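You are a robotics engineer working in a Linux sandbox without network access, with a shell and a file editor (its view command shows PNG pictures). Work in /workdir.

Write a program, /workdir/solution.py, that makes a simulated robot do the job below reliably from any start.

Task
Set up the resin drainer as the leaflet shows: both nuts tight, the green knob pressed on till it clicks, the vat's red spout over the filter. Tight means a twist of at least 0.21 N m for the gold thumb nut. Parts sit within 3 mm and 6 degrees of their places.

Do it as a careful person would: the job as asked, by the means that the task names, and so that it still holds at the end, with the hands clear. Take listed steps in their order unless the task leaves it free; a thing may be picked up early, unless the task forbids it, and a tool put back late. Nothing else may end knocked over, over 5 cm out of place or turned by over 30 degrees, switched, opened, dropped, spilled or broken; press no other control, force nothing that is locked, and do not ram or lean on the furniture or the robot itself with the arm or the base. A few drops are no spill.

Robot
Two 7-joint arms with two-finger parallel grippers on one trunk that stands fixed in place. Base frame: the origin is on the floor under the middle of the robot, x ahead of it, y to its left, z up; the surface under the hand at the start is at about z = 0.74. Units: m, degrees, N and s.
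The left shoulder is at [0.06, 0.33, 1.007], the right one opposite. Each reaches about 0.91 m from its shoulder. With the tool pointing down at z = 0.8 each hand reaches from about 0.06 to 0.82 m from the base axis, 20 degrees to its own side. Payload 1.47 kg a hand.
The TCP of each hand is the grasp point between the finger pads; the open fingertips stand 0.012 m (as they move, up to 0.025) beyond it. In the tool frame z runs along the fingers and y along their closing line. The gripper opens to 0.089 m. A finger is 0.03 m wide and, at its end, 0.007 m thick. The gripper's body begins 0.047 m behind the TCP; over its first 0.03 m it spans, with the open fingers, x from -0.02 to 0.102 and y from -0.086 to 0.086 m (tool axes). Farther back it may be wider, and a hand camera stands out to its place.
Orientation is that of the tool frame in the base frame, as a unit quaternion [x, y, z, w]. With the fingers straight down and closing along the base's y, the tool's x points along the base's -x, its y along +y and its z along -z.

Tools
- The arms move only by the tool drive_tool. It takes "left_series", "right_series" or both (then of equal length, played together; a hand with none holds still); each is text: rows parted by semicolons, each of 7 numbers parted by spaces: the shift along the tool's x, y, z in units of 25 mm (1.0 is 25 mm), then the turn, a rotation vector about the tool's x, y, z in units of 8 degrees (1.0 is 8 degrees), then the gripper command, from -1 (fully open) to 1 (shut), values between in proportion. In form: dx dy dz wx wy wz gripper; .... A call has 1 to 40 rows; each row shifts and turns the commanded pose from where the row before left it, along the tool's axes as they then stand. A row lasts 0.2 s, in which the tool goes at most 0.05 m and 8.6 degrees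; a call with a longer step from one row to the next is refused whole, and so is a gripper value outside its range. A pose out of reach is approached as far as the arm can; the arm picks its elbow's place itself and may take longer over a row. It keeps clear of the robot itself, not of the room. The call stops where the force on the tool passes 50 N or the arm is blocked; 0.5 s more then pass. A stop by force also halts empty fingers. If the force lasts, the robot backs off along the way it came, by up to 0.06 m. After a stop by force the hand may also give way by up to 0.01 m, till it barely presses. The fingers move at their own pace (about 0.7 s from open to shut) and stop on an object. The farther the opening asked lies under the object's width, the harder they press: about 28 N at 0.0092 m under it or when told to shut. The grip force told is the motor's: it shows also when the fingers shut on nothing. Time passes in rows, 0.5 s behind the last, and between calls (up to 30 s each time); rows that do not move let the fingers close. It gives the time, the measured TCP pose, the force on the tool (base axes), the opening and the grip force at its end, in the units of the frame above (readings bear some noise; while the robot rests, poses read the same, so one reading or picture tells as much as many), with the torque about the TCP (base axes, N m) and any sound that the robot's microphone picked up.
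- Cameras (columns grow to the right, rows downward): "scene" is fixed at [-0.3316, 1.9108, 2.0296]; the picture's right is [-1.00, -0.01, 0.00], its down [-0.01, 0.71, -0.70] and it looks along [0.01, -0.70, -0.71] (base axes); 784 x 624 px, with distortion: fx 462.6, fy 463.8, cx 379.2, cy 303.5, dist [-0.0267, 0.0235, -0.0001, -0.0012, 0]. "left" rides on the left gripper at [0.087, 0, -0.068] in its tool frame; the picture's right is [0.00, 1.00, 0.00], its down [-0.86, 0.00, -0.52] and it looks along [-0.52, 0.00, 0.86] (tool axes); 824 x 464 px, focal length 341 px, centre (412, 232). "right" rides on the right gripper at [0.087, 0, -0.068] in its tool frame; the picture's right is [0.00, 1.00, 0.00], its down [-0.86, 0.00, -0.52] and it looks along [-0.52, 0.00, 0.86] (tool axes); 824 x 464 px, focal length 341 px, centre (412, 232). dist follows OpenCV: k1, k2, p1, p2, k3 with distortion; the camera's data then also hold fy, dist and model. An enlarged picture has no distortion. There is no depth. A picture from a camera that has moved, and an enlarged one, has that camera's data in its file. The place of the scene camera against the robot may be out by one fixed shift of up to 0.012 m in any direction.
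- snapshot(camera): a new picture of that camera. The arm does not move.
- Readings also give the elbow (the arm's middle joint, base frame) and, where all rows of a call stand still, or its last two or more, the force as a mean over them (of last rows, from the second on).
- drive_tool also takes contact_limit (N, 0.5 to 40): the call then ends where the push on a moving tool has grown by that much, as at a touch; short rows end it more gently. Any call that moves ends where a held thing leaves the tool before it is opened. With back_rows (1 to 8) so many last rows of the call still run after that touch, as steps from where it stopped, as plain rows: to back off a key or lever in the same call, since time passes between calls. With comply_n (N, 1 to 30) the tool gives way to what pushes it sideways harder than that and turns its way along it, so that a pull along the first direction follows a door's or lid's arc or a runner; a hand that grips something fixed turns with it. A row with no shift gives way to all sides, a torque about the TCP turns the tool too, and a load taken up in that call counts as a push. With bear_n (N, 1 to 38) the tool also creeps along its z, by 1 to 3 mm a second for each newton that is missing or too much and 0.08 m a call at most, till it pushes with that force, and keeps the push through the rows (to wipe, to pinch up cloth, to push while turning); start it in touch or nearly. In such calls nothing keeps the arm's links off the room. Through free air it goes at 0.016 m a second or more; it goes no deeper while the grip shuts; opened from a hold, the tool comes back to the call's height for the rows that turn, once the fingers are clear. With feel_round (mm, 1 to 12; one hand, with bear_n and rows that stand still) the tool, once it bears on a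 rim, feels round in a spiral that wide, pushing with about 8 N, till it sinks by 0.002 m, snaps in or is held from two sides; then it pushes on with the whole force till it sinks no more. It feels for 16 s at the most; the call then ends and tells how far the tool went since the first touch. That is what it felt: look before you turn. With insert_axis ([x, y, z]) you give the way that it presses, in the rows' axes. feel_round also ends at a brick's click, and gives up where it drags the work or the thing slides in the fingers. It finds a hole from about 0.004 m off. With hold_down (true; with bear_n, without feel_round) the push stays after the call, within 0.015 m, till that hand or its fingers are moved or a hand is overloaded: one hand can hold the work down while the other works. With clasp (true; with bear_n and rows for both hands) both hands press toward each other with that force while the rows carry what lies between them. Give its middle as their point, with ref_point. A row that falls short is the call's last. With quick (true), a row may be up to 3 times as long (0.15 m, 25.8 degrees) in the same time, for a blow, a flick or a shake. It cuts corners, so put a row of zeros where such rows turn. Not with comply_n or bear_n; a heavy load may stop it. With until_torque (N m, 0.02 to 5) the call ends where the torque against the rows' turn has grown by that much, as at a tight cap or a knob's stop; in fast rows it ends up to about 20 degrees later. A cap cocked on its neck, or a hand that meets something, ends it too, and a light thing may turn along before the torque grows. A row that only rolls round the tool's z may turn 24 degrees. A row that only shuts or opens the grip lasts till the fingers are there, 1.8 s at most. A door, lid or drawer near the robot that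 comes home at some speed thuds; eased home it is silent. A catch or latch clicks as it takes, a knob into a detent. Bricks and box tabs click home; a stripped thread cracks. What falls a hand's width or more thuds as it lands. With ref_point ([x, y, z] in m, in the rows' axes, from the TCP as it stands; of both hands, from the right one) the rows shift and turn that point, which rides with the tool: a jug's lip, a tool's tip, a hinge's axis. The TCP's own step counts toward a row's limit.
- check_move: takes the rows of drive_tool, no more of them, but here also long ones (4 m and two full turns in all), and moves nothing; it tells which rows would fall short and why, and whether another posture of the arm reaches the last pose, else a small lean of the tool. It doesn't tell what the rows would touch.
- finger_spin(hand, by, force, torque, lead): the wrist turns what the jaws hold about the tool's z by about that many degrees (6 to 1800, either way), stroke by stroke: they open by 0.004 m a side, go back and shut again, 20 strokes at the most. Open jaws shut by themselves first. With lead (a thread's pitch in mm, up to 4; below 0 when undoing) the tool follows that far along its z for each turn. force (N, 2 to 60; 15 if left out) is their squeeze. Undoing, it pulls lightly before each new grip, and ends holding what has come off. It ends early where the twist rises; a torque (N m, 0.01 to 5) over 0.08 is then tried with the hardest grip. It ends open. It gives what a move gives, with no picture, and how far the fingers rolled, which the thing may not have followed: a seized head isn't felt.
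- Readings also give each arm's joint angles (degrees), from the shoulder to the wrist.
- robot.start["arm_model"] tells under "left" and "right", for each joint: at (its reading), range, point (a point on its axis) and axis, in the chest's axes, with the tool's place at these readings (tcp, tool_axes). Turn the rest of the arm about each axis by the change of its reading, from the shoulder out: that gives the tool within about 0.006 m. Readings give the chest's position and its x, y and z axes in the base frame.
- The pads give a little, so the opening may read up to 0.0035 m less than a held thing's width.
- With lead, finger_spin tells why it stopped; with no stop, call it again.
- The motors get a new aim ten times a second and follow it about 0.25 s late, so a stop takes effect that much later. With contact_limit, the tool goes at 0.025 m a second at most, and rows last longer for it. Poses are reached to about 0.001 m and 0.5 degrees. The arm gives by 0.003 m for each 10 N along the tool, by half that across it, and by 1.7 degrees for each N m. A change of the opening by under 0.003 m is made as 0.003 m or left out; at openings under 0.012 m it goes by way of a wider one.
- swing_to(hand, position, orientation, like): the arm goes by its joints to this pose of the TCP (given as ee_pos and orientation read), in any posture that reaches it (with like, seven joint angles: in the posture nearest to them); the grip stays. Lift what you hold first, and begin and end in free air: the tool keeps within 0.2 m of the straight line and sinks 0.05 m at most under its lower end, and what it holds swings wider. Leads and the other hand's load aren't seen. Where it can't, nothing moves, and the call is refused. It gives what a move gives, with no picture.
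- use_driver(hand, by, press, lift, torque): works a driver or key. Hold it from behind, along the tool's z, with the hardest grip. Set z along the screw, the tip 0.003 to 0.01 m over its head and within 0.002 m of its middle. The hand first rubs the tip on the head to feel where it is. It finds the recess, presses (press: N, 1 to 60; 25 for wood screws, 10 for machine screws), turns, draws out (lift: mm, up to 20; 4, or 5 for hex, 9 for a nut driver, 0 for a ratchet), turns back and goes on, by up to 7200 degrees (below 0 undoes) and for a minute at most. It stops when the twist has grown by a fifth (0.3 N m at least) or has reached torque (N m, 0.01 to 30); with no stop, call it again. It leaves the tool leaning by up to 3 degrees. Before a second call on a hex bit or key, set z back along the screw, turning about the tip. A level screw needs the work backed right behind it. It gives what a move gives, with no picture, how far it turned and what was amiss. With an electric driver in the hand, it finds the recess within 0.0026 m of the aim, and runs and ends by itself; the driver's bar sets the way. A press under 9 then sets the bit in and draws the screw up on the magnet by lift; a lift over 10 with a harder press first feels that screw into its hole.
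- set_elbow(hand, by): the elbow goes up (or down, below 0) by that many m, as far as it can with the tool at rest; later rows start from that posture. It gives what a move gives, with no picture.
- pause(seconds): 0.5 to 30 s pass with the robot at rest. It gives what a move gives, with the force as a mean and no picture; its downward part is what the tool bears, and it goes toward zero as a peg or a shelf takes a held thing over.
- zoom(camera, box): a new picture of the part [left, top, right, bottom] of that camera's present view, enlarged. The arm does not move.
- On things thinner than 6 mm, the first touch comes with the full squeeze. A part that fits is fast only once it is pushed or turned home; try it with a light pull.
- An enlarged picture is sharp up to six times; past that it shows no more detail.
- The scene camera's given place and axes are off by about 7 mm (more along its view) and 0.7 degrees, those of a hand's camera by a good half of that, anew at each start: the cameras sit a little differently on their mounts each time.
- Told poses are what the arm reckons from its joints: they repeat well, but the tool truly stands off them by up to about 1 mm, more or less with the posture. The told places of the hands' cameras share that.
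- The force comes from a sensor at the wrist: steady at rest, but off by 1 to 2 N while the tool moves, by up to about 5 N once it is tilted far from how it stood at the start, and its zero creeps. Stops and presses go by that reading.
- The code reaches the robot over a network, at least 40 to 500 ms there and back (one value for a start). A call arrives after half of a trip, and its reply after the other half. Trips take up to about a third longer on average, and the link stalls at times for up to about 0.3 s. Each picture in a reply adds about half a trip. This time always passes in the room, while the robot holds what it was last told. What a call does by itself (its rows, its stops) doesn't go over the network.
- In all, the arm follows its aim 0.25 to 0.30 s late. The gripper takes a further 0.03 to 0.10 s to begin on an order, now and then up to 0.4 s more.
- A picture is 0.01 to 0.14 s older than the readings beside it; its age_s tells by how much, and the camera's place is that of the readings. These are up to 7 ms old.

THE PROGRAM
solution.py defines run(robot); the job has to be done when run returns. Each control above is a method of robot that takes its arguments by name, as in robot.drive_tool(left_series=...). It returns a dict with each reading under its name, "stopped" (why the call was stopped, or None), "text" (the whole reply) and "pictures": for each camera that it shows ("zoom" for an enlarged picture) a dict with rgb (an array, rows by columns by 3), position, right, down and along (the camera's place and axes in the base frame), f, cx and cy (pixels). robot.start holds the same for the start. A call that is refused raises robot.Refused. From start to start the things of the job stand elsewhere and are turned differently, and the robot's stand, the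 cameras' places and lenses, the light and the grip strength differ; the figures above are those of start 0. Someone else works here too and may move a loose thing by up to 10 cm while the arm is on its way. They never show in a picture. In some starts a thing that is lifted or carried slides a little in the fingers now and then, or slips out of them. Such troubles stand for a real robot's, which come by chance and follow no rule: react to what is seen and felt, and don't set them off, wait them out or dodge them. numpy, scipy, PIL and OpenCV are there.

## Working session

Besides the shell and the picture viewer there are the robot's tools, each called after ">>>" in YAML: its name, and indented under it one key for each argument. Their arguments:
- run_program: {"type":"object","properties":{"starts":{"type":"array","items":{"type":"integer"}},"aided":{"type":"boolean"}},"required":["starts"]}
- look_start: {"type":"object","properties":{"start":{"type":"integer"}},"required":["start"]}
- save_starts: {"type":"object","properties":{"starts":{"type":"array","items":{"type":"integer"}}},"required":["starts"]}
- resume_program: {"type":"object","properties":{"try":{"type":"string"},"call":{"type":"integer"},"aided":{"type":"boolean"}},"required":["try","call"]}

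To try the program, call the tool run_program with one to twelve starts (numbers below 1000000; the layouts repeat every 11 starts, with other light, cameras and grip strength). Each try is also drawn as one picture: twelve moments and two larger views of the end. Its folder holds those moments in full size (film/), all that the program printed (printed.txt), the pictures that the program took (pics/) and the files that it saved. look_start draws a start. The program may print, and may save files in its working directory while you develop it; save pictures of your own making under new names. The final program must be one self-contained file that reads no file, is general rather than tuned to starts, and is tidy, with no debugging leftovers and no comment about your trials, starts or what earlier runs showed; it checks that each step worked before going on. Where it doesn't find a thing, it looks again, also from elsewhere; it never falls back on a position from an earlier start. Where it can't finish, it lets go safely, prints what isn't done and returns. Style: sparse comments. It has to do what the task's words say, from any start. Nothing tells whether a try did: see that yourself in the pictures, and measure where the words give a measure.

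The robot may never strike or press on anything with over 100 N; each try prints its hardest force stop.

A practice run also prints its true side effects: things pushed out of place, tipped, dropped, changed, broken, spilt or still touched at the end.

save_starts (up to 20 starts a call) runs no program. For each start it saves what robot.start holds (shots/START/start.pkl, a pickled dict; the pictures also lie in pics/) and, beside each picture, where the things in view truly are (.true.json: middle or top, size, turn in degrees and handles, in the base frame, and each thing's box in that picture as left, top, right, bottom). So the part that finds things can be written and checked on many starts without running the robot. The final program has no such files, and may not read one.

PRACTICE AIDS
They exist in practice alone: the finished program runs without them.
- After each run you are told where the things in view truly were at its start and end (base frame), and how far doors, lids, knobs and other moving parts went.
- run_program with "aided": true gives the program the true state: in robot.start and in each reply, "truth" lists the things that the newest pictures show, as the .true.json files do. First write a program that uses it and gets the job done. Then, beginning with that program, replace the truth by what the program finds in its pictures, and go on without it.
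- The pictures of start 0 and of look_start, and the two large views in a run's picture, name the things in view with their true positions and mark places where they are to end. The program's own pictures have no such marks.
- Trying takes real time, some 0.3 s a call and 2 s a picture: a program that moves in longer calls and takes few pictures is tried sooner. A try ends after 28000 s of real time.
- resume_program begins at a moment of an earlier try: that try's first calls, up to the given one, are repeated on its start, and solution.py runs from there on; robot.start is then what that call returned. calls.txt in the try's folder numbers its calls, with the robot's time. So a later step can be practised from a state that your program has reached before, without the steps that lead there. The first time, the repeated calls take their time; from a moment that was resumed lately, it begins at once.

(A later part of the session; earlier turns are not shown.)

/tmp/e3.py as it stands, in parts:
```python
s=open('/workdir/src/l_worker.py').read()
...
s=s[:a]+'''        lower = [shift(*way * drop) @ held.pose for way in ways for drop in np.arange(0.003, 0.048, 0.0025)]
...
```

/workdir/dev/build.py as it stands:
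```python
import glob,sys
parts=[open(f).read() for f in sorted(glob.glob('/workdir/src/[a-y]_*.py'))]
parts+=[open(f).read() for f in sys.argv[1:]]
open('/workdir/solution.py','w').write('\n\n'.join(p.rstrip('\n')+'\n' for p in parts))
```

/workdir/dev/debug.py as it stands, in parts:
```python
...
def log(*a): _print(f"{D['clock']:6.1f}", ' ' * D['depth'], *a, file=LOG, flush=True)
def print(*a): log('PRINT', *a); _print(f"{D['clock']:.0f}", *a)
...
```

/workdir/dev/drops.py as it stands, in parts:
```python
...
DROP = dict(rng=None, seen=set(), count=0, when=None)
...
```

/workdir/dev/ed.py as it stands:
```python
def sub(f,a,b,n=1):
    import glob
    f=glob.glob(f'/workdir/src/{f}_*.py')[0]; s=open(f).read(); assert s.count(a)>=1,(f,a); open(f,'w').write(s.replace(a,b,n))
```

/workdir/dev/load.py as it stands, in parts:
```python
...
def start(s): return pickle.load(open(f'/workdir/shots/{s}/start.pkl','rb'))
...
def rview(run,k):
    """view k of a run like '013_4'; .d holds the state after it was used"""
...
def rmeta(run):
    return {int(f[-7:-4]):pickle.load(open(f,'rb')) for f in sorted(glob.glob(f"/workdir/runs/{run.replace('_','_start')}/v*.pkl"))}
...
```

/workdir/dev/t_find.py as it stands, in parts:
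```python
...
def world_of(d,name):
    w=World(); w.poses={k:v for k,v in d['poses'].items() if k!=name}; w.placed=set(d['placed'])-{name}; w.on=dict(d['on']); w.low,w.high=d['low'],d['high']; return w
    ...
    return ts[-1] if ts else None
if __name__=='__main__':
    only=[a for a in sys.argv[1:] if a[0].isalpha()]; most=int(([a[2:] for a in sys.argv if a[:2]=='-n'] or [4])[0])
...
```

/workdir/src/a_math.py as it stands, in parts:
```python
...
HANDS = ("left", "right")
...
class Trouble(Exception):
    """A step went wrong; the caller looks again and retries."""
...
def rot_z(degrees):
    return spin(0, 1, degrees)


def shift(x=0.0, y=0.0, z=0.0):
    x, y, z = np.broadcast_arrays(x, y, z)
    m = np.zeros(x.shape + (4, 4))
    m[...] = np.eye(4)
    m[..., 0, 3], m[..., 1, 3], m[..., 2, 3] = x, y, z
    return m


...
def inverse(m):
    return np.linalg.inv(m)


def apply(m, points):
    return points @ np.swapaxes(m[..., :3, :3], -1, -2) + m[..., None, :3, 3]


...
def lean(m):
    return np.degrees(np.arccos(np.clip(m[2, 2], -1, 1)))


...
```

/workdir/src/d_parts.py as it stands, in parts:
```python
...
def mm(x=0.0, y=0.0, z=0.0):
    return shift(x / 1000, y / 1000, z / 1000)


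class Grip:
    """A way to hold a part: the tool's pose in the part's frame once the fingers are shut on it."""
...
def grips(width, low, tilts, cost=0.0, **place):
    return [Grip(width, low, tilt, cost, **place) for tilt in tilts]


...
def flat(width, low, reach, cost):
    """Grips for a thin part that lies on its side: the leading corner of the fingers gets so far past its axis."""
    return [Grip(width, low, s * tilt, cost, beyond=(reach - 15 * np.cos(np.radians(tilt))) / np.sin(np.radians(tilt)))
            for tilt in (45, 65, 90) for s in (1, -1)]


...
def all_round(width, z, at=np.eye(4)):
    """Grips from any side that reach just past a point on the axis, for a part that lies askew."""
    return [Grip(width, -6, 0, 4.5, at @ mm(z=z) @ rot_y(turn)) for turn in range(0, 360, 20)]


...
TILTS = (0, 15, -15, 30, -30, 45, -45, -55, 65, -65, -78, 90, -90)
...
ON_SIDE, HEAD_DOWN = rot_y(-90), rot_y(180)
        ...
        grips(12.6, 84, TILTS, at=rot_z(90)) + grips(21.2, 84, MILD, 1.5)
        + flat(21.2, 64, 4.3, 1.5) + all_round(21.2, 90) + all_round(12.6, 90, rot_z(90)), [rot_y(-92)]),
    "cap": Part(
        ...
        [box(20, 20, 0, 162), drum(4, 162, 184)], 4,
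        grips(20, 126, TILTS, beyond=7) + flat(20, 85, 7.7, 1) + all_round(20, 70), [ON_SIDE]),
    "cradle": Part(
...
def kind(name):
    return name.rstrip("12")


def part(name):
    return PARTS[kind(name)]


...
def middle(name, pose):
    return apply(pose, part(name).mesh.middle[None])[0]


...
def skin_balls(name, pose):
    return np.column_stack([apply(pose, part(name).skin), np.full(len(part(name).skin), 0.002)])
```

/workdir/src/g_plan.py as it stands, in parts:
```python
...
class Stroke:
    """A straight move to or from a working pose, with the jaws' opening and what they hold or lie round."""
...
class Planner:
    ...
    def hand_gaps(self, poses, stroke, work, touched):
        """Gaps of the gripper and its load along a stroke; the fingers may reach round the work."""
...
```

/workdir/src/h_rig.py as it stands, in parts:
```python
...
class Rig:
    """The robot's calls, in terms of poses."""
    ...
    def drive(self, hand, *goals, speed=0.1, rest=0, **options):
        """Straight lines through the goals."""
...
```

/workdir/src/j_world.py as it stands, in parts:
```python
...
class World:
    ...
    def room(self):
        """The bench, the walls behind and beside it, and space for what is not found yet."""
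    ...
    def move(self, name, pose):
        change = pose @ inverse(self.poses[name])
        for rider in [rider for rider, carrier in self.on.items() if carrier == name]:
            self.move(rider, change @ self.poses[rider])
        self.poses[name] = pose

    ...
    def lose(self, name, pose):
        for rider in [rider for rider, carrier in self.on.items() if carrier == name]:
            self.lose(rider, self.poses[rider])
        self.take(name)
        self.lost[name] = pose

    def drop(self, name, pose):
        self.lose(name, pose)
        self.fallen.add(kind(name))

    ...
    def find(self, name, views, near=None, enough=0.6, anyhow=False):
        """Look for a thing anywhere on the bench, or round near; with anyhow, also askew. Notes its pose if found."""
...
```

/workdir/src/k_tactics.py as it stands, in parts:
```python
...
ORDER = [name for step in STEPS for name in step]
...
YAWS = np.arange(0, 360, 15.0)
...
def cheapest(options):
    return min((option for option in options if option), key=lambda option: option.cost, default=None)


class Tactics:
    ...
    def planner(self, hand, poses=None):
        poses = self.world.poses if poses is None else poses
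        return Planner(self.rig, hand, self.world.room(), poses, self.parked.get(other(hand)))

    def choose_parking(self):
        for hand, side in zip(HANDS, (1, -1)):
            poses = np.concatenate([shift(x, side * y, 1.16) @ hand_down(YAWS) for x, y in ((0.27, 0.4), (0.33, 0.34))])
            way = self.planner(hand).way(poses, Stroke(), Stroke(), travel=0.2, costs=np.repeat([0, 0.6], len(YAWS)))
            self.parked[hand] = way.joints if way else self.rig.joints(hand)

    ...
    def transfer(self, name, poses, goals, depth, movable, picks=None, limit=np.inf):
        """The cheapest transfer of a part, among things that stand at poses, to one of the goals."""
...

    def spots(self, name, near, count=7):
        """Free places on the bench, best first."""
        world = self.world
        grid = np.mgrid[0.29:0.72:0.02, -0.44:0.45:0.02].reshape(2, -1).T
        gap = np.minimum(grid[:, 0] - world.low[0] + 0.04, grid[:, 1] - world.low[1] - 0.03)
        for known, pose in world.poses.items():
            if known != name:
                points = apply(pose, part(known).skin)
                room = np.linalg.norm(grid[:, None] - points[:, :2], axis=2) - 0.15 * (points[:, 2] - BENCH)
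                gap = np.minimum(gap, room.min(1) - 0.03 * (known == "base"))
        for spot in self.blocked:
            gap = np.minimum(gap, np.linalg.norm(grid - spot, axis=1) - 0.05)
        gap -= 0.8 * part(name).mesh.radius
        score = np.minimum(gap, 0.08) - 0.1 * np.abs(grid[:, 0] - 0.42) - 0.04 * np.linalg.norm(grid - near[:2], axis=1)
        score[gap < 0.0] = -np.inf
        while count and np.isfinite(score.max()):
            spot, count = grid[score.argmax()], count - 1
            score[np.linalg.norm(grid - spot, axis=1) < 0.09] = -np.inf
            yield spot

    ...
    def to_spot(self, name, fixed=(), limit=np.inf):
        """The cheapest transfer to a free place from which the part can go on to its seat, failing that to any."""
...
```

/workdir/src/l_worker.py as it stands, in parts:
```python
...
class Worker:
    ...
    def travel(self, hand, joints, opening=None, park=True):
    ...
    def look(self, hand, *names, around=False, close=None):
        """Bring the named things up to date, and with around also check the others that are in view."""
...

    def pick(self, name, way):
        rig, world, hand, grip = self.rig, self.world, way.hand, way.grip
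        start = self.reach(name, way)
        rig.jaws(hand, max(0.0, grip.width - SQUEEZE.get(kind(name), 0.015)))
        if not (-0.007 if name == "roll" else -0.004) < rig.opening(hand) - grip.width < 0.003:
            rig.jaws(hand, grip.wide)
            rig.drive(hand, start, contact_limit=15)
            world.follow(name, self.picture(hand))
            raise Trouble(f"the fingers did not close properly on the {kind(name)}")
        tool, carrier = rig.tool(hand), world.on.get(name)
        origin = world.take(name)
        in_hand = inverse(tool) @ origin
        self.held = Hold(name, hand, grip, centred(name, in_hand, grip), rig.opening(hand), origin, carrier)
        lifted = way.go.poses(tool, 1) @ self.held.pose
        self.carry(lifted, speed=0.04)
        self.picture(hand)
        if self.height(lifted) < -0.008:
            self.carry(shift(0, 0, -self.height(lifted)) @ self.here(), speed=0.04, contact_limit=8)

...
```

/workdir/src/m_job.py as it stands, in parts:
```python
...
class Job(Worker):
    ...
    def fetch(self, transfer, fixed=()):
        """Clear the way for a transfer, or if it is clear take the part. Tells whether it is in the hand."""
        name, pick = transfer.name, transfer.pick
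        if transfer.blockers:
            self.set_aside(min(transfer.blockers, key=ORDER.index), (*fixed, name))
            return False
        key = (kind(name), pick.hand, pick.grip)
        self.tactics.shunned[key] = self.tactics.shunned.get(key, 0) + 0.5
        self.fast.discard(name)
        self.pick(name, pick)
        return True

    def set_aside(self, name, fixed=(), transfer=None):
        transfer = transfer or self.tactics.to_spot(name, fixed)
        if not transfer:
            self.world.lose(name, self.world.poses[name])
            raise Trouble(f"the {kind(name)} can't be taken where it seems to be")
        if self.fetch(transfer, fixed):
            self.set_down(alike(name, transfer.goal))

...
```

```bash
cd /workdir && cat > /tmp/e8.py <<'EOF'
exec(open('/workdir/dev/ed.py').read())
sub('d', "+ flat(21.2, 64, 4.3, 1.5) + all_round(21.2, 90)", "+ flat(21.2, 64, 3.3, 1.5) + flat(21.2, 88, 1.5, 3)\n        + all_round(21.2, 90)")
sub('d', "grips(20, 126, TILTS, beyond=7) + flat(20, 85, 7.7, 1) + all_round(20, 70), [ON_SIDE]),",
 "grips(20, 126, TILTS, beyond=7) + flat(20, 85, 6.7, 1) + all_round(20, 70)\n        + [grip for low in (-5, 35, 135) for grip in flat(20, low, 4, 4)], [ON_SIDE]),")
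sub('k', """    def spots(self""", '''    def shove(self, name):
        """A way for the shut fingers to push a part that can't be gripped to where it has more room."""
        world, pose, ways = self.world, self.world.poses[name], []
        planners, skin = [self.planner(hand) for hand in HANDS], skin_balls(name, pose)
        tips = np.array([mm(0, side) @ rot_z(turn) @ Grip(0, 0, tilt, beyond=0).pose
                         for side in (0, 8, -8) for turn in (0, 90, 180, 270) for tilt in (0, 25, -25)])
        for yaw in np.degrees(np.arctan2(pose[1, 2], pose[0, 2])) + YAWS[::2]:
            ahead = shift(*middle(name, pose)) @ rot_z(yaw)
            come, push = Stroke(Z * 0.08, opening=0.0), Stroke(ahead[:3, 0] * 0.06, opening=0.0)
            path = (skin + np.linspace(0, 1, 6)[:, None, None] * [*push.world, 0]).reshape(-1, 1, 4)
            gaps = np.min(list(planners[0].gaps(path, [name, "room"]).values()), axis=0).reshape(6, -1)
            end = (ahead[:3, 3] + push.world)[:2]
            if gaps.min() < min(gaps[0].min(), 0) - 0.002 or min(*end - world.low, *world.high - end) < 0.07:
                continue
            x, y, z = apply(inverse(ahead), skin[:, :3]).T
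            poses = ahead @ shift(x[np.abs(y) < 0.025].min() - 0.021, 0, max(z.min() + 0.004, -0.015)) @ tips
            costs = np.where(planners[0].hand_gaps(poses, come, None, ())[name] < 0, np.inf, 0) - 200 * gaps[-1].mean()
            costs += np.linalg.norm(tips[:, :2, 3], axis=1) * 50 + np.abs(tips[:, 1, 1])
            ways += [planner.way(poses, come, push, name, costs=costs) for planner in planners]
        return cheapest(ways)

    def spots(self''')
sub('l', """    def pick(self""", '''    def shove(self, name):
        rig, world, way = self.rig, self.world, self.tactics.shove(name)
        if way:
            self.travel(way.hand, way.joints, 0.0)
            self.look(way.hand, name)
            if not rig.drive(way.hand, way.pose, speed=0.025, contact_limit=4)["stopped"]:
                rig.drive(way.hand, way.go.poses(way.pose, 1), speed=0.02, contact_limit=5)
            tool = shift(*-0.2 * way.go.world) @ rig.tool(way.hand)
            world.move(name, shift(*(tool - way.pose)[:2, 3], 0) @ world.poses[name])
            rig.drive(way.hand, tool, way.come.poses(tool, 1), speed=0.025, contact_limit=8)

    def pick(self''')
sub('m', """            self.world.lose(name, self.world.poses[name])
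            raise Trouble(f"the {kind(name)} can't be taken where it seems to be")""", """            if kind(name) in self.world.fallen:
                self.shove(name)
            self.world.drop(name, self.world.poses[name])
            raise Trouble(f"the {kind(name)} can't be taken as it lies")""")
sub('m', """            self.set_aside(min(transfer.blockers, key=ORDER.index), (*fixed, name))
""", """            blocker = min(transfer.blockers, key=ORDER.index)
            self.tactics.blocked.append(middle(blocker, self.world.poses[blocker])[:2])
            self.set_aside(blocker, (*fixed, name))
""")
EOF
python3 /tmp/e8.py
cat > dev/t_stuck.py <<'EOF'
# t_stuck.py RUN VIEW NAME: plan for a part as found from the three views ending at VIEW
exec(open('/workdir/dev/t_find.py').read().split("if __name__")[0])
run,k,name=sys.argv[1],int(sys.argv[2]),sys.argv[3]
M=rmeta(run); w=world_of(M[k],name); w.lost[name]=None; views=[rview(run,j) for j in (k-2,k-1,k)]
print(w.find(name,views,None,0.3,True),middle(name,w.poses[name]),lean(w.poses[name]),w.askew)
class R: pass
r=R(); r.start=start(0); rig=Rig(r); T=Tactics(rig,w); T.choose_parking()
def show():
    t0=time.process_time(); t=T.to_spot(name); print('to_spot',t and (t.pick.hand,part(name).grips.index(t.pick.grip),t.pick.grip.tilt,t.pick.cost,t.cost,t.blockers),round(time.process_time()-t0))
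show(); t0=time.process_time(); s=T.shove(name); print('shove',s and (s.hand,s.cost,s.pose[:3,3]*1000,s.go.world*1000,s.index),round(time.process_time()-t0))
if s: w.poses[name]=shift(*s.go.world*0.8)@w.poses[name]; show()
EOF
export OMP_NUM_THREADS=1; python3 dev/t_stuck.py 027_43 166 post2 & python3 dev/t_stuck.py 027_41 28 scraper > /tmp/a.txt; wait; cat /tmp/a.txt
```

```text
0.8770914230004236 [0.6 0.2 0.8] 89.99672749324642 {'post2': True}
to_spot ('right', 50, -45, np.float64(7.194935447353632), np.float64(9.22226216125591), set()) 2
shove ('left', np.float64(-3.9817261082449655), array([714.1, 202.5, 768.4]), array([-59.5,   7.8,   0. ]), np.int64(21)) 0
to_spot ('left', 12, -90, np.float64(4.570337438358623), np.float64(6.590667191067391), set()) 1
1.0237872266955204 [ 0.5 -0.   0.8] 89.83678414776055 {'scraper': True}
to_spot ('right', 31, -90, np.float64(7.325315193330329), np.float64(12.915166824291262), set()) 4
shove ('right', np.float64(-6.757786638440167), array([589.1, -27.9, 769.9]), array([-59.9,   3.3,   0. ]), np.int64(3)) 0
to_spot ('right', 23, -65, np.float64(4.696682426424206), np.float64(10.223801840590657), set()) 5
```

```bash
cd /workdir && cat >> dev/drops.py <<'EOF'
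_search0 = Job.search
def search0(self, name):
    _search0(self, name)
    if PSHOVE and name not in self.world.placed and not self.world.on.get(name) and ('shove', name) not in DROP['seen'] and np.random.default_rng(D['n']).random() < PSHOVE:
        DROP['seen'].add(('shove', name)); log('PRINT SHOVE', name, middle(name, self.world.poses[name]) * 1000); self.shove(name); log('PRINT to', middle(name, self.world.poses[name]) * 1000); self.world.drop(name, self.world.poses[name])
Job.search = search0
PSHOVE = 0.4
EOF
python3 dev/build.py dev/debug.py dev/drops.py
```

```text
(no output)
```

>>> run_program:
  starts: [41,43,44,45,46,47]
  aided: true

```text
start 41: the program ran to its end; ended at 1530 s after 1000 calls; force stops 0; side effects: none; picture: runs/028_start41/film.png
truly, at the start (base frame, m): drainer base middle [0.518, -0.156, 0.761], turned -175.0 degrees; square post middle [0.701, 0.208, 0.837], turned -97.0 degrees; square post middle [0.694, 0.143, 0.837], turned -97.0 degrees; small brown bottle middle [0.49, 0.197, 0.79], turned -87.0 degrees; blue funnel middle [0.507, 0.107, 0.767], turned 168.0 degrees; pink filter middle [0.649, 0.392, 0.759], turned -12.0 degrees; yellow cradle middle [0.526, -0.465, 0.769], turned -104.0 degrees; small black vat middle [0.71, -0.376, 0.754], turned -4.0 degrees; orange scraper middle [0.605, 0.03, 0.808], turned -97.0 degrees; red bottle top middle [0.918, 0.275, 0.749], turned -114.0 degrees; wooden spindle middle [0.809, 0.028, 0.812], turned 58.0 degrees; short paper roll middle [0.9, 0.094, 0.795], turned -128.0 degrees; gold thumb nut middle [0.652, -0.558, 0.747], turned -114.0 degrees; gold thumb nut middle [0.667, -0.493, 0.747], turned -150.0 degrees; green knob middle [0.735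, -0.137, 0.749], turned -5.0 degrees
truly, at the end (base frame, m): drainer base middle [0.518, -0.157, 0.761], turned -175.0 degrees; square post middle [0.43, -0.205, 0.845], turned -177.0 degrees; square post middle [0.613, -0.188, 0.845], turned -177.0 degrees; small brown bottle middle [0.515, -0.116, 0.804], turned -82.0 degrees; blue funnel middle [0.516, -0.116, 0.863], turned 174.0 degrees; pink filter middle [0.516, -0.116, 0.883], turned -97.0 degrees; yellow cradle middle [0.52, -0.182, 0.945], turned -174.0 degrees; small black vat middle [0.521, -0.188, 0.965], turned -174.0 degrees; orange scraper middle [0.635, -0.107, 0.816], turned 5.0 degrees; red bottle top middle [0.58, -0.095, 0.763], turned -139.0 degrees; short paper roll middle [0.415, -0.126, 0.825], turned -44.0 degrees; gold thumb nut middle [0.43, -0.205, 0.931], turned -73.0 degrees; gold thumb nut middle [0.613, -0.188, 0.931], turned -102.0 degrees; green knob middle [0.415, -0.126, 0.896], turned -77.0 degrees
98 the scraper has slipped out of the fingers; trying again
475 the spindle has slipped out of the fingers; trying again
627 the roll has turned in the fingers; trying again
692 the roll has turned in the fingers; trying again
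702 the roll has slipped out of the fingers; trying again
850 the knob has slipped out of the fingers; trying again
984 the cradle has slipped out of the fingers; trying again
1178 the nut has slipped out of the fingers; trying again
1466 the vat has slipped out of the fingers; trying again
1530 The drainer is set up.

start 43: the program ran to its end; ended at 3095 s after 1494 calls; force stops 0; side effects: none; picture: runs/028_start43/film.png
truly, at the start (base frame, m): drainer base middle [0.598, -0.002, 0.761], turned -10.0 degrees; square post middle [0.692, 0.454, 0.837], turned -92.0 degrees; square post middle [0.689, 0.389, 0.837], turned -92.0 degrees; small brown bottle middle [0.712, 0.176, 0.79], turned -48.0 degrees; blue funnel middle [0.503, 0.448, 0.767], turned -122.0 degrees; pink filter middle [0.539, 0.178, 0.759], turned -163.0 degrees; yellow cradle middle [0.458, -0.187, 0.769], turned 0.0 degrees; small black vat middle [0.684, -0.22, 0.754], turned 179.0 degrees; orange scraper middle [0.609, 0.269, 0.808], turned -92.0 degrees; red bottle top middle [0.909, 0.315, 0.749], turned -44.0 degrees; wooden spindle middle [0.842, 0.106, 0.812], turned 85.0 degrees; short paper roll middle [0.849, 0.528, 0.795], turned -51.0 degrees; gold thumb nut middle [0.517, -0.343, 0.747], turned 6.0 degrees; gold thumb nut middle [0.594, -0.33, 0.747], turned -178.0 degrees; green knob middle [0.764, 0.301, 0.749], turned 169.0 degrees; wooden parts block middle [0.643, 0.366, 0.757], turned -92.0 degrees
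truly, at the end (base frame, m): drainer base middle [0.656, -0.09, 0.761], turned 36.0 degrees; square post middle [0.706, -0.005, 0.846], turned -54.0 degrees; square post middle [0.558, -0.112, 0.845], turned -55.0 degrees; small brown bottle middle [0.679, -0.122, 0.804], turned -46.0 degrees; blue funnel middle [0.679, -0.122, 0.863], turned -158.0 degrees; pink filter middle [0.679, -0.122, 0.883], turned -132.0 degrees; yellow cradle middle [0.639, -0.07, 0.946], turned 36.0 degrees; small black vat middle [0.708, -0.249, 0.754], turned 171.0 degrees; orange scraper middle [0.585, -0.193, 0.816], turned -144.0 degrees; red bottle top middle [0.637, -0.175, 0.763], turned -8.0 degrees; wooden spindle middle [0.76, -0.064, 0.825], turned 104.0 degrees; short paper roll middle [0.76, -0.064, 0.825], turned -30.0 degrees; gold thumb nut middle [0.705, -0.005, 0.932], turned 41.0 degrees; gold thumb nut middle [0.558, -0.113, 0.931], turned -80.0 degrees; green knob middle [0.76, -0.064, 0.896], turned -176.0 degrees
342 the knob has slipped out of the fingers; trying again
492 the post has slipped out of the fingers; trying again
823 the nut has slipped out of the fingers; trying again
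882 the nut is not where it was; trying again
937 there is no free route for the left arm; trying again
958 the nut is not seen to sit right; trying again
1495 the nut does not get tight; trying again
1996 the nut does not get tight; trying again
2073 the fingers did not close properly on the nut; trying again
2117 there is no free route for the right arm
2165 the nut is not where it was; trying again
2182 the filter is not where it was; trying again
2248 the knob is nowhere to be seen; trying again
2312 the knob is nowhere to be seen; trying again
2381 the knob is nowhere to be seen; trying again
2466 the knob is nowhere to be seen; trying again
2545 the knob is nowhere to be seen; trying again
2571 there is no free route for the right arm
2610 the knob is nowhere to be seen; trying again
2682 the knob is nowhere to be seen; trying again
2739 there is no free route for the right arm
2759 the knob is nowhere to be seen; trying again
2821 the knob is nowhere to be seen; trying again
2905 the knob is not where it was; trying again
2971 the knob is nowhere to be seen; trying again
3047 the knob is nowhere to be seen; trying again
3094 Not done: filter, knob, nut2, vat

start 44: the program ran to its end; ended at 1092 s after 598 calls; force stops 0; side effects: ds spindle is still touched; picture: runs/028_start44/film.png
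truly, at the start (base frame, m): drainer base middle [0.581, -0.031, 0.761], turned -170.0 degrees; square post middle [0.686, 0.344, 0.837], turned -85.0 degrees; square post middle [0.692, 0.279, 0.837], turned -85.0 degrees; small brown bottle middle [0.667, 0.438, 0.79], turned 94.0 degrees; blue funnel middle [0.833, 0.351, 0.767], turned -92.0 degrees; pink filter middle [0.45, 0.399, 0.759], turned -104.0 degrees; yellow cradle middle [0.48, -0.299, 0.769], turned 39.0 degrees; small black vat middle [0.694, -0.259, 0.754], turned 3.0 degrees; orange scraper middle [0.628, 0.15, 0.808], turned -85.0 degrees; red bottle top middle [0.914, 0.29, 0.749], turned 10.0 degrees; wooden spindle middle [0.493, 0.109, 0.812], turned 172.0 degrees; short paper roll middle [0.468, 0.274, 0.795], turned -84.0 degrees; gold thumb nut middle [0.614, -0.451, 0.747], turned -177.0 degrees; green knob middle [0.803, -0.052, 0.749], turned 52.0 degrees
truly, at the end (base frame, m): drainer base middle [0.581, -0.031, 0.761], turned -170.0 degrees; square post middle [0.686, 0.344, 0.837], turned -85.0 degrees; square post middle [0.54, 0.188, 0.75], turned 7.0 degrees; small brown bottle middle [0.574, 0.008, 0.804], turned 27.0 degrees; blue funnel middle [0.349, 0.16, 0.767], turned 179.0 degrees; pink filter middle [0.45, 0.399, 0.759], turned -104.0 degrees; yellow cradle middle [0.48, -0.299, 0.769], turned 39.0 degrees; small black vat middle [0.694, -0.259, 0.754], turned 3.0 degrees; orange scraper middle [0.689, 0.029, 0.816], turned -170.0 degrees; red bottle top middle [0.636, 0.036, 0.763], turned 35.0 degrees; wooden spindle middle [0.15, 0.193, 0.756], turned 137.0 degrees; short paper roll middle [0.468, 0.274, 0.795], turned -84.0 degrees; green knob middle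 [0.803, -0.052, 0.749], turned 52.0 degrees
96 the post has slipped out of the fingers; trying again
211 the bottle has slipped out of the fingers; trying again
289 the spindle has slipped out of the fingers; trying again
322 there is no free route for the right arm
355 the spindle is nowhere to be seen; trying again
423 the spindle is nowhere to be seen; trying again
490 the spindle is nowhere to be seen; trying again
559 the spindle is nowhere to be seen; trying again
628 the spindle is nowhere to be seen; trying again
683 the spindle is nowhere to be seen; trying again
727 there is no free route for the right arm
763 the spindle is nowhere to be seen; trying again
798 there is no free route for the right arm
825 the spindle is nowhere to be seen; trying again
853 there is no free route for the right arm
870 the spindle is nowhere to be seen; trying again
946 the spindle is nowhere to be seen; trying again
1016 the spindle is nowhere to be seen; trying again
1086 the spindle is nowhere to be seen; trying again
1092 Not done: spindle, funnel, roll, filter, knob, post1, post2, cradle, nut1, nut2, vat

start 45: the program ran to its end; ended at 3590 s after 1949 calls; force stops 0; side effects: none; picture: runs/028_start45/film.png
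truly, at the start (base frame, m): drainer base middle [0.654, -0.112, 0.761], turned -89.0 degrees; square post middle [0.599, 0.32, 0.837], turned -77.0 degrees; square post middle [0.614, 0.256, 0.837], turned -77.0 degrees; small brown bottle middle [0.743, 0.164, 0.79], turned -116.0 degrees; blue funnel middle [0.598, 0.402, 0.759], turned 162.0 degrees; pink filter middle [0.909, 0.3, 0.759], turned 156.0 degrees; yellow cradle middle [0.529, -0.397, 0.769], turned -64.0 degrees; small black vat middle [0.895, -0.112, 0.754], turned -74.0 degrees; orange scraper middle [0.568, 0.12, 0.808], turned -77.0 degrees; red bottle top middle [0.629, 0.443, 0.749], turned 176.0 degrees; wooden spindle middle [0.798, 0.29, 0.812], turned 175.0 degrees; short paper roll middle [0.469, 0.011, 0.795], turned 30.0 degrees; gold thumb nut middle [0.668, -0.625, 0.747], turned -87.0 degrees; gold thumb nut middle [0.699, -0.414, 0.747], turned -169.0 degrees; green knob middle [0.811, 0.026, 0.749], turned -7.0 degrees; wooden parts block middle [0.576, 0.222, 0.757], turned -77.0 degrees
truly, at the end (base frame, m): drainer base middle [0.655, -0.112, 0.761], turned -89.0 degrees; square post middle [0.692, -0.019, 0.845], turned -179.0 degrees; square post middle [0.698, -0.289, 0.768], turned 1.0 degrees; small brown bottle middle [0.615, -0.113, 0.804], turned -142.0 degrees; blue funnel middle [0.616, -0.113, 0.863], turned -46.0 degrees; pink filter middle [0.615, -0.113, 0.883], turned 127.0 degrees; yellow cradle middle [0.412, -0.36, 0.769], turned 180.0 degrees; small black vat middle [0.333, 0.161, 0.754], turned -15.0 degrees; orange scraper middle [0.612, 0.003, 0.816], turned -89.0 degrees; red bottle top middle [0.597, -0.046, 0.763], turned 102.0 degrees;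 short paper roll middle [0.617, -0.213, 0.825], turned 3.0 degrees; gold thumb nut middle [0.668, -0.625, 0.747], turned -87.0 degrees; gold thumb nut middle [0.699, -0.414, 0.747], turned -169.0 degrees; green knob middle [0.617, -0.213, 0.896], turned -35.0 degrees
267 the bottle is not where it was; trying again
487 the roll has slipped out of the fingers; trying again
603 the post has slipped out of the fingers; trying again
770 the post has slipped out of the fingers; trying again
1300 the cradle does not go into its place; trying again
1300 the cradle can't be put there as it is held; trying again
1608 the cradle does not go into its place; trying again
1872 the cradle does not go into its place; trying again
2155 the cradle does not go into its place; trying again
2155 the cradle can't be put there as it is held; trying again
2451 the cradle does not go into its place; trying again
2721 the cradle does not go into its place; trying again
3019 the cradle does not go into its place; trying again
3277 the cradle does not go into its place; trying again
3572 the cradle does not go into its place; trying again
3590 Not done: cradle, nut1, nut2, vat

start 46: the program ran to its end; ended at 1804 s after 1224 calls; force stops 0; side effects: none; picture: runs/028_start46/film.png
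truly, at the start (base frame, m): drainer base middle [0.55, -0.006, 0.761], turned 175.0 degrees; square post middle [0.673, 0.405, 0.837], turned -90.0 degrees; square post middle [0.673, 0.34, 0.837], turned -90.0 degrees; small brown bottle middle [0.657, 0.493, 0.79], turned -93.0 degrees; blue funnel middle [0.514, 0.443, 0.767], turned 150.0 degrees; pink filter middle [0.384, 0.211, 0.759], turned -179.0 degrees; yellow cradle middle [0.497, -0.355, 0.769], turned -88.0 degrees; small black vat middle [0.664, -0.206, 0.754], turned -72.0 degrees; orange scraper middle [0.598, 0.217, 0.808], turned -90.0 degrees; red bottle top middle [0.794, 0.324, 0.749], turned 118.0 degrees; wooden spindle middle [0.496, 0.122, 0.812], turned 71.0 degrees; short paper roll middle [0.873, 0.048, 0.795], turned 110.0 degrees; gold thumb nut middle [0.598, -0.357, 0.747], turned -23.0 degrees; gold thumb nut middle [0.63, -0.419, 0.747], turned -173.0 degrees; green knob middle [0.888, 0.423, 0.749], turned -111.0 degrees
truly, at the end (base frame, m): drainer base middle [0.55, -0.006, 0.761], turned 175.0 degrees; square post middle [0.454, -0.038, 0.846], turned 173.0 degrees; square post middle [0.637, -0.054, 0.845], turned 173.0 degrees; small brown bottle middle [0.553, 0.033, 0.804], turned 132.0 degrees; blue funnel middle [0.553, 0.033, 0.863], turned 85.0 degrees; pink filter middle [0.553, 0.033, 0.883], turned -169.0 degrees; yellow cradle middle [0.547, -0.032, 0.945], turned 175.0 degrees; small black vat middle [0.546, -0.039, 0.965], turned 175.0 degrees; orange scraper middle [0.672, 0.022, 0.816], turned -5.0 degrees; red bottle top middle [0.621, 0.044, 0.763], turned 113.0 degrees; wooden spindle middle [0.454, 0.043, 0.825], turned 66.0 degrees; short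 paper roll middle [0.455, 0.043, 0.825], turned 39.0 degrees; gold thumb nut middle [0.455, -0.038, 0.931], turned 32.0 degrees; green knob middle [0.454, 0.043, 0.896], turned 55.0 degrees
94 the scraper has slipped out of the fingers; trying again
135 the scraper can't be taken as it lies; trying again
317 the scraper has slipped out of the fingers; trying again
576 the scraper is not where it was; trying again
658 the bottle has slipped out of the fingers; trying again
983 the roll does not go into its place; trying again
1204 the roll does not go into its place; trying again
1303 the knob has slipped out of the fingers; trying again
1804 The drainer is set up.

start 47: the program ran to its end; ended at 3011 s after 1568 calls; force stops 0; side effects: none; picture: runs/028_start47/film.png
truly, at the start (base frame, m): drainer base middle [0.469, -0.026, 0.761], turned 13.0 degrees; square post middle [0.675, 0.328, 0.837], turned -90.0 degrees; square post middle [0.675, 0.263, 0.837], turned -90.0 degrees; small brown bottle middle [0.88, 0.417, 0.79], turned 143.0 degrees; blue funnel middle [0.857, 0.214, 0.767], turned 21.0 degrees; pink filter middle [0.484, 0.177, 0.759], turned -99.0 degrees; yellow cradle middle [0.605, -0.307, 0.769], turned 68.0 degrees; small black vat middle [0.763, -0.01, 0.754], turned -108.0 degrees; orange scraper middle [0.6, 0.141, 0.808], turned -90.0 degrees; red bottle top middle [0.524, 0.427, 0.749], turned -32.0 degrees; wooden spindle middle [0.461, 0.318, 0.812], turned -172.0 degrees; short paper roll middle [0.758, 0.262, 0.795], turned 10.0 degrees; gold thumb nut middle [0.704, -0.509, 0.747], turned -103.0 degrees; gold thumb nut middle [0.736, -0.446, 0.747], turned 86.0 degrees; green knob middle [0.747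, 0.115, 0.749], turned -13.0 degrees
truly, at the end (base frame, m): drainer base middle [0.469, -0.026, 0.761], turned 13.0 degrees; square post middle [0.549, 0.033, 0.846], turned 12.0 degrees; square post middle [0.37, -0.007, 0.845], turned -79.0 degrees; small brown bottle middle [0.477, -0.065, 0.804], turned 51.0 degrees; blue funnel middle [0.477, -0.066, 0.863], turned -42.0 degrees; pink filter middle [0.477, -0.065, 0.883], turned -117.0 degrees; yellow cradle middle [0.462, 0.0, 0.946], turned 13.0 degrees; small black vat middle [0.763, -0.01, 0.754], turned -108.0 degrees; orange scraper middle [0.362, -0.091, 0.816], turned -168.0 degrees; red bottle top middle [0.416, -0.095, 0.763], turned -80.0 degrees; wooden spindle middle [0.575, -0.043, 0.825], turned -159.0 degrees; short paper roll middle [0.576, -0.043, 0.825], turned 8.0 degrees; gold thumb nut middle [0.37, -0.007, 0.931], turned -82.0 degrees; gold thumb nut middle [0.548, 0.034, 0.932], turned 44.0 degrees; green knob middle [0.575, -0.043, 0.896], turned -30.0 degrees
407 the post has slipped out of the fingers; trying again
764 the nut has slipped out of the fingers; trying again
841 the nut is not seen to sit right; trying again
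1079 the nut does not get tight; trying again
1271 the nut does not get tight; trying again
1465 the nut does not get tight; trying again
1658 the nut does not get tight; trying again
1851 the nut does not get tight; trying again
2043 the nut does not get tight; trying again
2236 the nut does not get tight; trying again
2429 the nut does not get tight; trying again
2620 the nut does not get tight; trying again
2815 the nut does not get tight; trying again
3007 the nut does not get tight; trying again
3011 Not done: nut2, vat
```

```bash
cd /workdir && python3 dev/lg.py 028_47 750 900 | cut -c1-150; echo; python3 dev/lg.py 028_43 815 1010 | cut -c1-150; echo;  python3 dev/lg.py 028_45 595 900 | cut -c1-150
```

```text
 757.2 PRINT DROP nut2 [ 734. -447. 791.]
 763.9 PRINT the nut has slipped out of the fingers; trying again
 763.9 > search ==== nut2
 770.3 < find nut2 1.20 [ 0.75 -0.42 0.75] on None [0 1.2 0.79 1.19 1.19] T[-0.9 -1.7 0.2] tilt 0.0/180 [2s]
 783.5 < find nut2 0.91 [ 0.75 -0.42 0.74] on None ASKEW [0 0.79 0.64 1.01 0.99] T[-0.7 -1. -2.9] tilt 2.9/180 [2s]
 783.5 > fetch nut2 r g1(15) 2.0+0.5=3.9 to [ 0.43 -0.42]
 808.0 < lower height -2.0 off [ 0.8 -0.2]
 810.9 > fetch nut2 r g0(0) 0.8+0.4=1.3 to [0.55 0.03]
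 823.4 held v176 nut2 [28 48] SLID d[-2. 1. 2.8] 0.5deg T[-0.3 -0.4 -3.3] tilt 0.5/180
 837.8 < lower height -11.1 off [-0.3 1.2]
 841.3 refit v182 nut2 True [0.48] 108 tint 0.72 0.06 57 d[0.7 1.4 2.1] 1.0deg T[ 0.6 -0.6 11. ] tilt 0.9/180
 841.3 PRINT the nut is not seen to sit right; trying again
 841.3 > search ==== nut2
 857.7 < find nut2 0.98 [0.55 0.03 0.93] on cradle [0.98 0.06 0 0.96 0.93] T[-0.7 -0.7 -3. ] tilt 1.1/180 [3s]
 879.8 < find nut2 1.04 [0.55 0.03 0.93] on cradle [1.04 0 0 1.06 1.04] T[-0.7 -1.4 -2.8] tilt 0.9/180
 879.8 < wrench ('right' 0 np.float64(300.0))

 815.3 PRINT DROP nut2 [ 681. -33. 1001.]
 817.4 #460 drive r 1 p [ 679.5 -33.5 1033.8] F [0.1 -1.0 0.1] w 52.8 0.0 HEARD thud thud
 822.8 PRINT the nut has slipped out of the fingers; trying again
 822.8 > search ==== nut2
 831.8 < find nut2 0.53 [0.69 0.02 0.93] on cradle [0.53 0.05 0.05 0.36 0.36] T[179.3 -30.9 2.1] tilt 0.1/0 [3s]
 856.9 < find nut2 0.87 [0.58 0.13 0.75] on None [0.51 0.51 0.9 0.86 0.68] T[-43.7 48. -1.2] tilt 90.0/133 [3s]
 856.9 > fetch nut2 l g24(-65) 5.0+0.3=9.5 to [0.43 0.23]
 879.6 refit v163 nut2 False [0.08] 123 tint 0.00 1.00 64 d[0. 0. 0.] 0.0deg T[-43.7 48. -1.2] tilt 90.0/133
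 879.6 GONE v163 nut2 tint 0.00 1.00 63
 879.6 < find nut2 0.00
 881.7 PRINT the nut is not where it was; trying again
 881.7 > search ==== nut2
 891.2 < find nut2 0.91 [0.62 0.08 0.75] on None [0.54 0.91 0.85 1.02 0.98] T[-0.6 -0.9 -7.8] tilt 0.0/133 [3s]
 907.9 < find nut2 1.00 [0.62 0.08 0.75] on None ASKEW [0 0.93 0.81 1.05 1.08] T[-0.8 -3.8 -4. ] tilt 46.8/133 [3s]
 907.9 > fetch nut2 l g2(-15) 2.6+0.5=4.3 to [ 0.41 -0.18]
 931.7 NOROUTE left [[11.0 48.0 -10.0 88.0 72.0 79.0 -134.0] [55.0 38.0 -6.0 91.0 24.0 52.0 -99.0]] [11.18 13. ] [[0.6267528636762802 0.09918010479040
 937.0 PRINT there is no free route for the left arm; trying again
 954.0 < lower height -12.1 off [ 0.4 -0. ]
 958.2 PRINT the nut is not seen to sit right; trying again
 958.2 > search ==== nut2
 972.8 < find nut2 1.07 [0.7 0.02 0.93] on cradle [1.07 0.07 0.02 1.01 1.0] T[ 0.5 0.3 -2.8] tilt 1.1/180 [3s]
 988.5 < find nut2 1.03 [0.7 0.02 0.93] on cradle [1.03 0.15 0 1.04 1.01] T[-0.2 0.2 -3.7] tilt 2.5/180 [3s]
 988.5 < wrench ('left' -15 np.float64(127.5))

 602.7 PRINT the post has slipped out of the fingers; trying again
 602.7 > search ==== post2
 613.9 < find post2 0.85 [0.35 0.44 0.83] on None [0.01 0.42 0.85 0.86 0.84] T[0.1 1. 0.5] yaw 0.0 [4s]
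 626.6 < find post2 0.83 [0.35 0.44 0.83] on None [0.02 0.7 0.83 0.83 0.81] T[0.2 1. 0.5] yaw 1.2 [4s]
 626.6 > fetch filter l g6(-45) 2.9+0.8=3.8 to [ 0.61 -0.11]
 657.9 refit v120 funnel None [] 459 tint 0.00 0.00 0 d[0. 0. 0.] 0.0deg T[-0.5 0.9 1.5] tilt 0.5/0
 667.8 < lower height -0.3 off [-0. -0.4]
 672.4 faint v123 filter tint 0.33 0.00 36
 672.4 < confirm filter seat d[-0.3 -0.4 0.5] 135.0deg
 672.4 > fetch knob l g4(-30) 1.7+0.4=2.1 to [ 0.62 -0.21]
 699.7 refit v130 spindle None [] 231 tint 0.00 0.00 0 d[0. 0. 0.] 0.0deg T[ 0.6 0.4 -0.5] tilt 0.4/0
 707.6 < lower height 1.9 off [ 0.2 -0.4]
 712.2 < confirm knob seat d[-1. -0.1 2.9] 150.0deg
 734.7 #373 drive r 17 {26} p [ 619.8 -211.2 928. ] F [-0.5 0.4 2.0] w 0.0 22.9 STOP15 HEARD snap
 736.5 < confirm knob seat d[-0.5 0.3 0.5] 150.0deg
 736.5 > fetch post1 l g2(-15) 0.9+0.5=1.4 to [ 0.69 -0.02]
 761.5 PRINT DROP post1 [656. 75. 888.]
 763.1 #389 drive l 1 p [ 651.7 74.9 1042.7] F [0.2 -0.3 -0.1] w 46.5 0.1 HEARD thud
 770.5 PRINT the post has slipped out of the fingers; trying again
 770.5 > search ==== post1
 782.7 < find post1 1.04 [0.54 0.03 0.75] on None [0.36 0.5 0 1.08 1.0] T[-0.8 -0.4 -0.3] tilt 90.0/90 yaw -0.0 [3s]
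 803.9 < turn_round post1 FLIP [211 196] T[-0.5 0.3 -0.3] tilt 90.0/90 yaw -0.1
 803.9 < find post1 0.95 [0.54 0.03 0.75] on None [0.24 0.5 0.48 1.04 0.97] T[-0.5 0.3 -0.3] tilt 90.0/90 yaw -0.1 [5s]
 803.9 PRINT SHOVE post1 [542.54 26.27 749.7 ]
 830.7 PRINT to [529.85 20.23 749.7 ]
 830.7 > search ==== post1
 852.5 < turn_round post1 FLIP [171 160] T[-0.9 0.7 -0.3] tilt 90.0/90 yaw 0.4
 852.5 < find post1 0.98 [0.53 0.03 0.75] on None [0.2 0.33 0.39 1.06 1.01] T[-0.9 0.7 -0.3] tilt 90.0/90 yaw 0.4 [4s]
 875.2 < find post1 0.84 [0.53 0.02 0.75] on None [0.26 0.59 0.29 0.92 0.9] T[-1.1 0. -0.3] tilt 90.0/90 yaw 0.6 [5s]
 875.2 > fetch post1 l g1(15) 1.0+0.7=1.7 to [ 0.69 -0.02]
```

```bash
cd /workdir && python3 dev/lg.py 028_45 900 1090 | cut -c1-150; python3 dev/lg.py 028_45 820 831 -a | cut -c1-150; ls runs/028_start47/v16[3-9]* runs/028_start47/v17[0-9]* | grep jpg | tr '\n' ' '
```

```text
 916.5 < lower height 20.5 off [ 0.1 -0.1]
 923.5 < lower height 0.4 off [0. 0.1]
 927.8 < confirm post1 seat d[-1. 0.1 1.6] 89.5deg
 927.8 > fetch post2 r g13(45) 3.9+0.7=4.6 to [ 0.7 -0.2]
 964.8 faint v166 filter tint 0.34 0.00 22
 968.4 held v167 post2 [73 90] SLID d[ 5.6 -0.2 4.5] 0.6deg T[-0.9 -2. -9.1] tilt 0.3/1 yaw -0.6
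 975.3 < lower height 13.1 off [1. 0.5]
 977.2 < lower height 13.1 off [1.1 0.6]
 980.6 < lower height 13.2 off [-0.5 -0.1]
 984.1 < lower height 13.0 off [-0. -0.4]
 985.9 < lower height 13.0 off [ 0. -0.]
 989.3 < lower height 13.0 off [0.4 0. ]
 991.1 < lower height 12.9 off [ 0.5 -0.3]
 994.5 < lower height 13.2 off [-0.8 0.4]
 996.4 < lower height 13.2 off [-0.5 0.5]
 999.7 < lower height 13.2 off [ 0.5 -0.8]
1001.7 < lower height 13.1 off [ 0.5 -0.5]
1005.2 < lower height 13.0 off [0.7 0.7]
1007.1 < lower height 12.9 off [0.6 0.5]
1009.9 faint v169 filter tint 0.39 0.00 25
1013.3 held v170 post2 [80 96] SLID d[5.6 0.4 5.9] 0.7deg T[ -0. -1.6 -16.8] tilt 0.4/1 yaw -0.6
1021.7 < lower height 5.4 off [1.2 0.3]
1023.5 < lower height 5.3 off [0.6 0.2]
1027.9 < confirm post2 seat d[-0.4 -7.2 -2.3] 179.6deg
1027.9 > fetch cradle r g41(0) 1.4+0.7=2.1 to [ 0.69 -0.11]
1032.8 refit v174 base True [0.44] 299 tint 0.93 0.00 19 d[-2.1 -0.1 0. ] 0.2deg T[-4. 0.4 -0.2] yaw 0.6
1054.5 refit v179 post1 None [] 442 tint 0.00 0.00 0 d[0. 0. 0.] 0.0deg T[-1.1 -0.7 2.1] tilt 0.7/0 yaw -0.2
1054.5 refit v179 post2 None [] 442 tint 0.00 0.00 0 d[0. 0. 0.] 0.0deg T[ 2.6 13. -17.8] tilt 3.2/14 yaw 0.7
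1059.8 < lower height 19.5 off [1.5 1.1]
1063.6 < lower height 19.6 off [-0.1 0.5]
1067.1 < lower height 19.2 off [ 0.6 -0.5]
1070.5 < lower height 20.2 off [0. 0.4]
1074.0 < lower height 19.6 off [0.9 0.3]
1077.8 < lower height 18.6 off [0. 0.9]
1081.1 < lower height 19.7 off [0.3 0.6]
1087.1 refit v181 post1 None [] 439 tint 0.00 0.00 0 d[0. 0. 0.] 0.0deg T[-0.5 -1.2 2.1] tilt 0.7/0 yaw -0.5
1087.1 refit v181 post2 None [] 439 tint 0.00 0.00 0 d[0. 0. 0.] 0.0deg T[ 1.2 12.5 -16.8] tilt 3.2/14 yaw 0.5
 823.2 #414 drive l 17 {4} p [617. 68.6 771.8] F [-0.2 -0.6 0.3] w 0.0 22.4 q
 825.8 #415 drive l 16 {5} p [593.1 60.7 771.7] F [-0.4 -0.2 0.3] w 0.0 21.6 STOP8 
 830.7 #416 drive l 19 {8} p [604.9 64.3 851.9] F [0.1 -0.7 0.3] w 0.0 21.8 q
 830.7 PRINT to [529.85 20.23 749.7 ]
 830.7 > search ==== post1
runs/028_start47/v163_search.jpg runs/028_start47/v164_search.jpg runs/028_start47/v165_search.jpg runs/028_start47/v166_search.jpg runs/028_start47/v167_look.jpg runs/028_start47/v168_look.jpg runs/028_start47/v169_look.jpg runs/028_start47/v170_nut2.jpg runs/028_start47/v171_nut2.jpg runs/028_start47/v172_look.jpg runs/028_start47/v173_look.jpg runs/028_start47/v174_look.jpg runs/028_start47/v175_look.jpg runs/028_start47/v176_nut2.jpg runs/028_start47/v177_nut2.jpg runs/028_start47/v178_nut2_z.jpg runs/028_start47/v179_nut2.jpg 
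```

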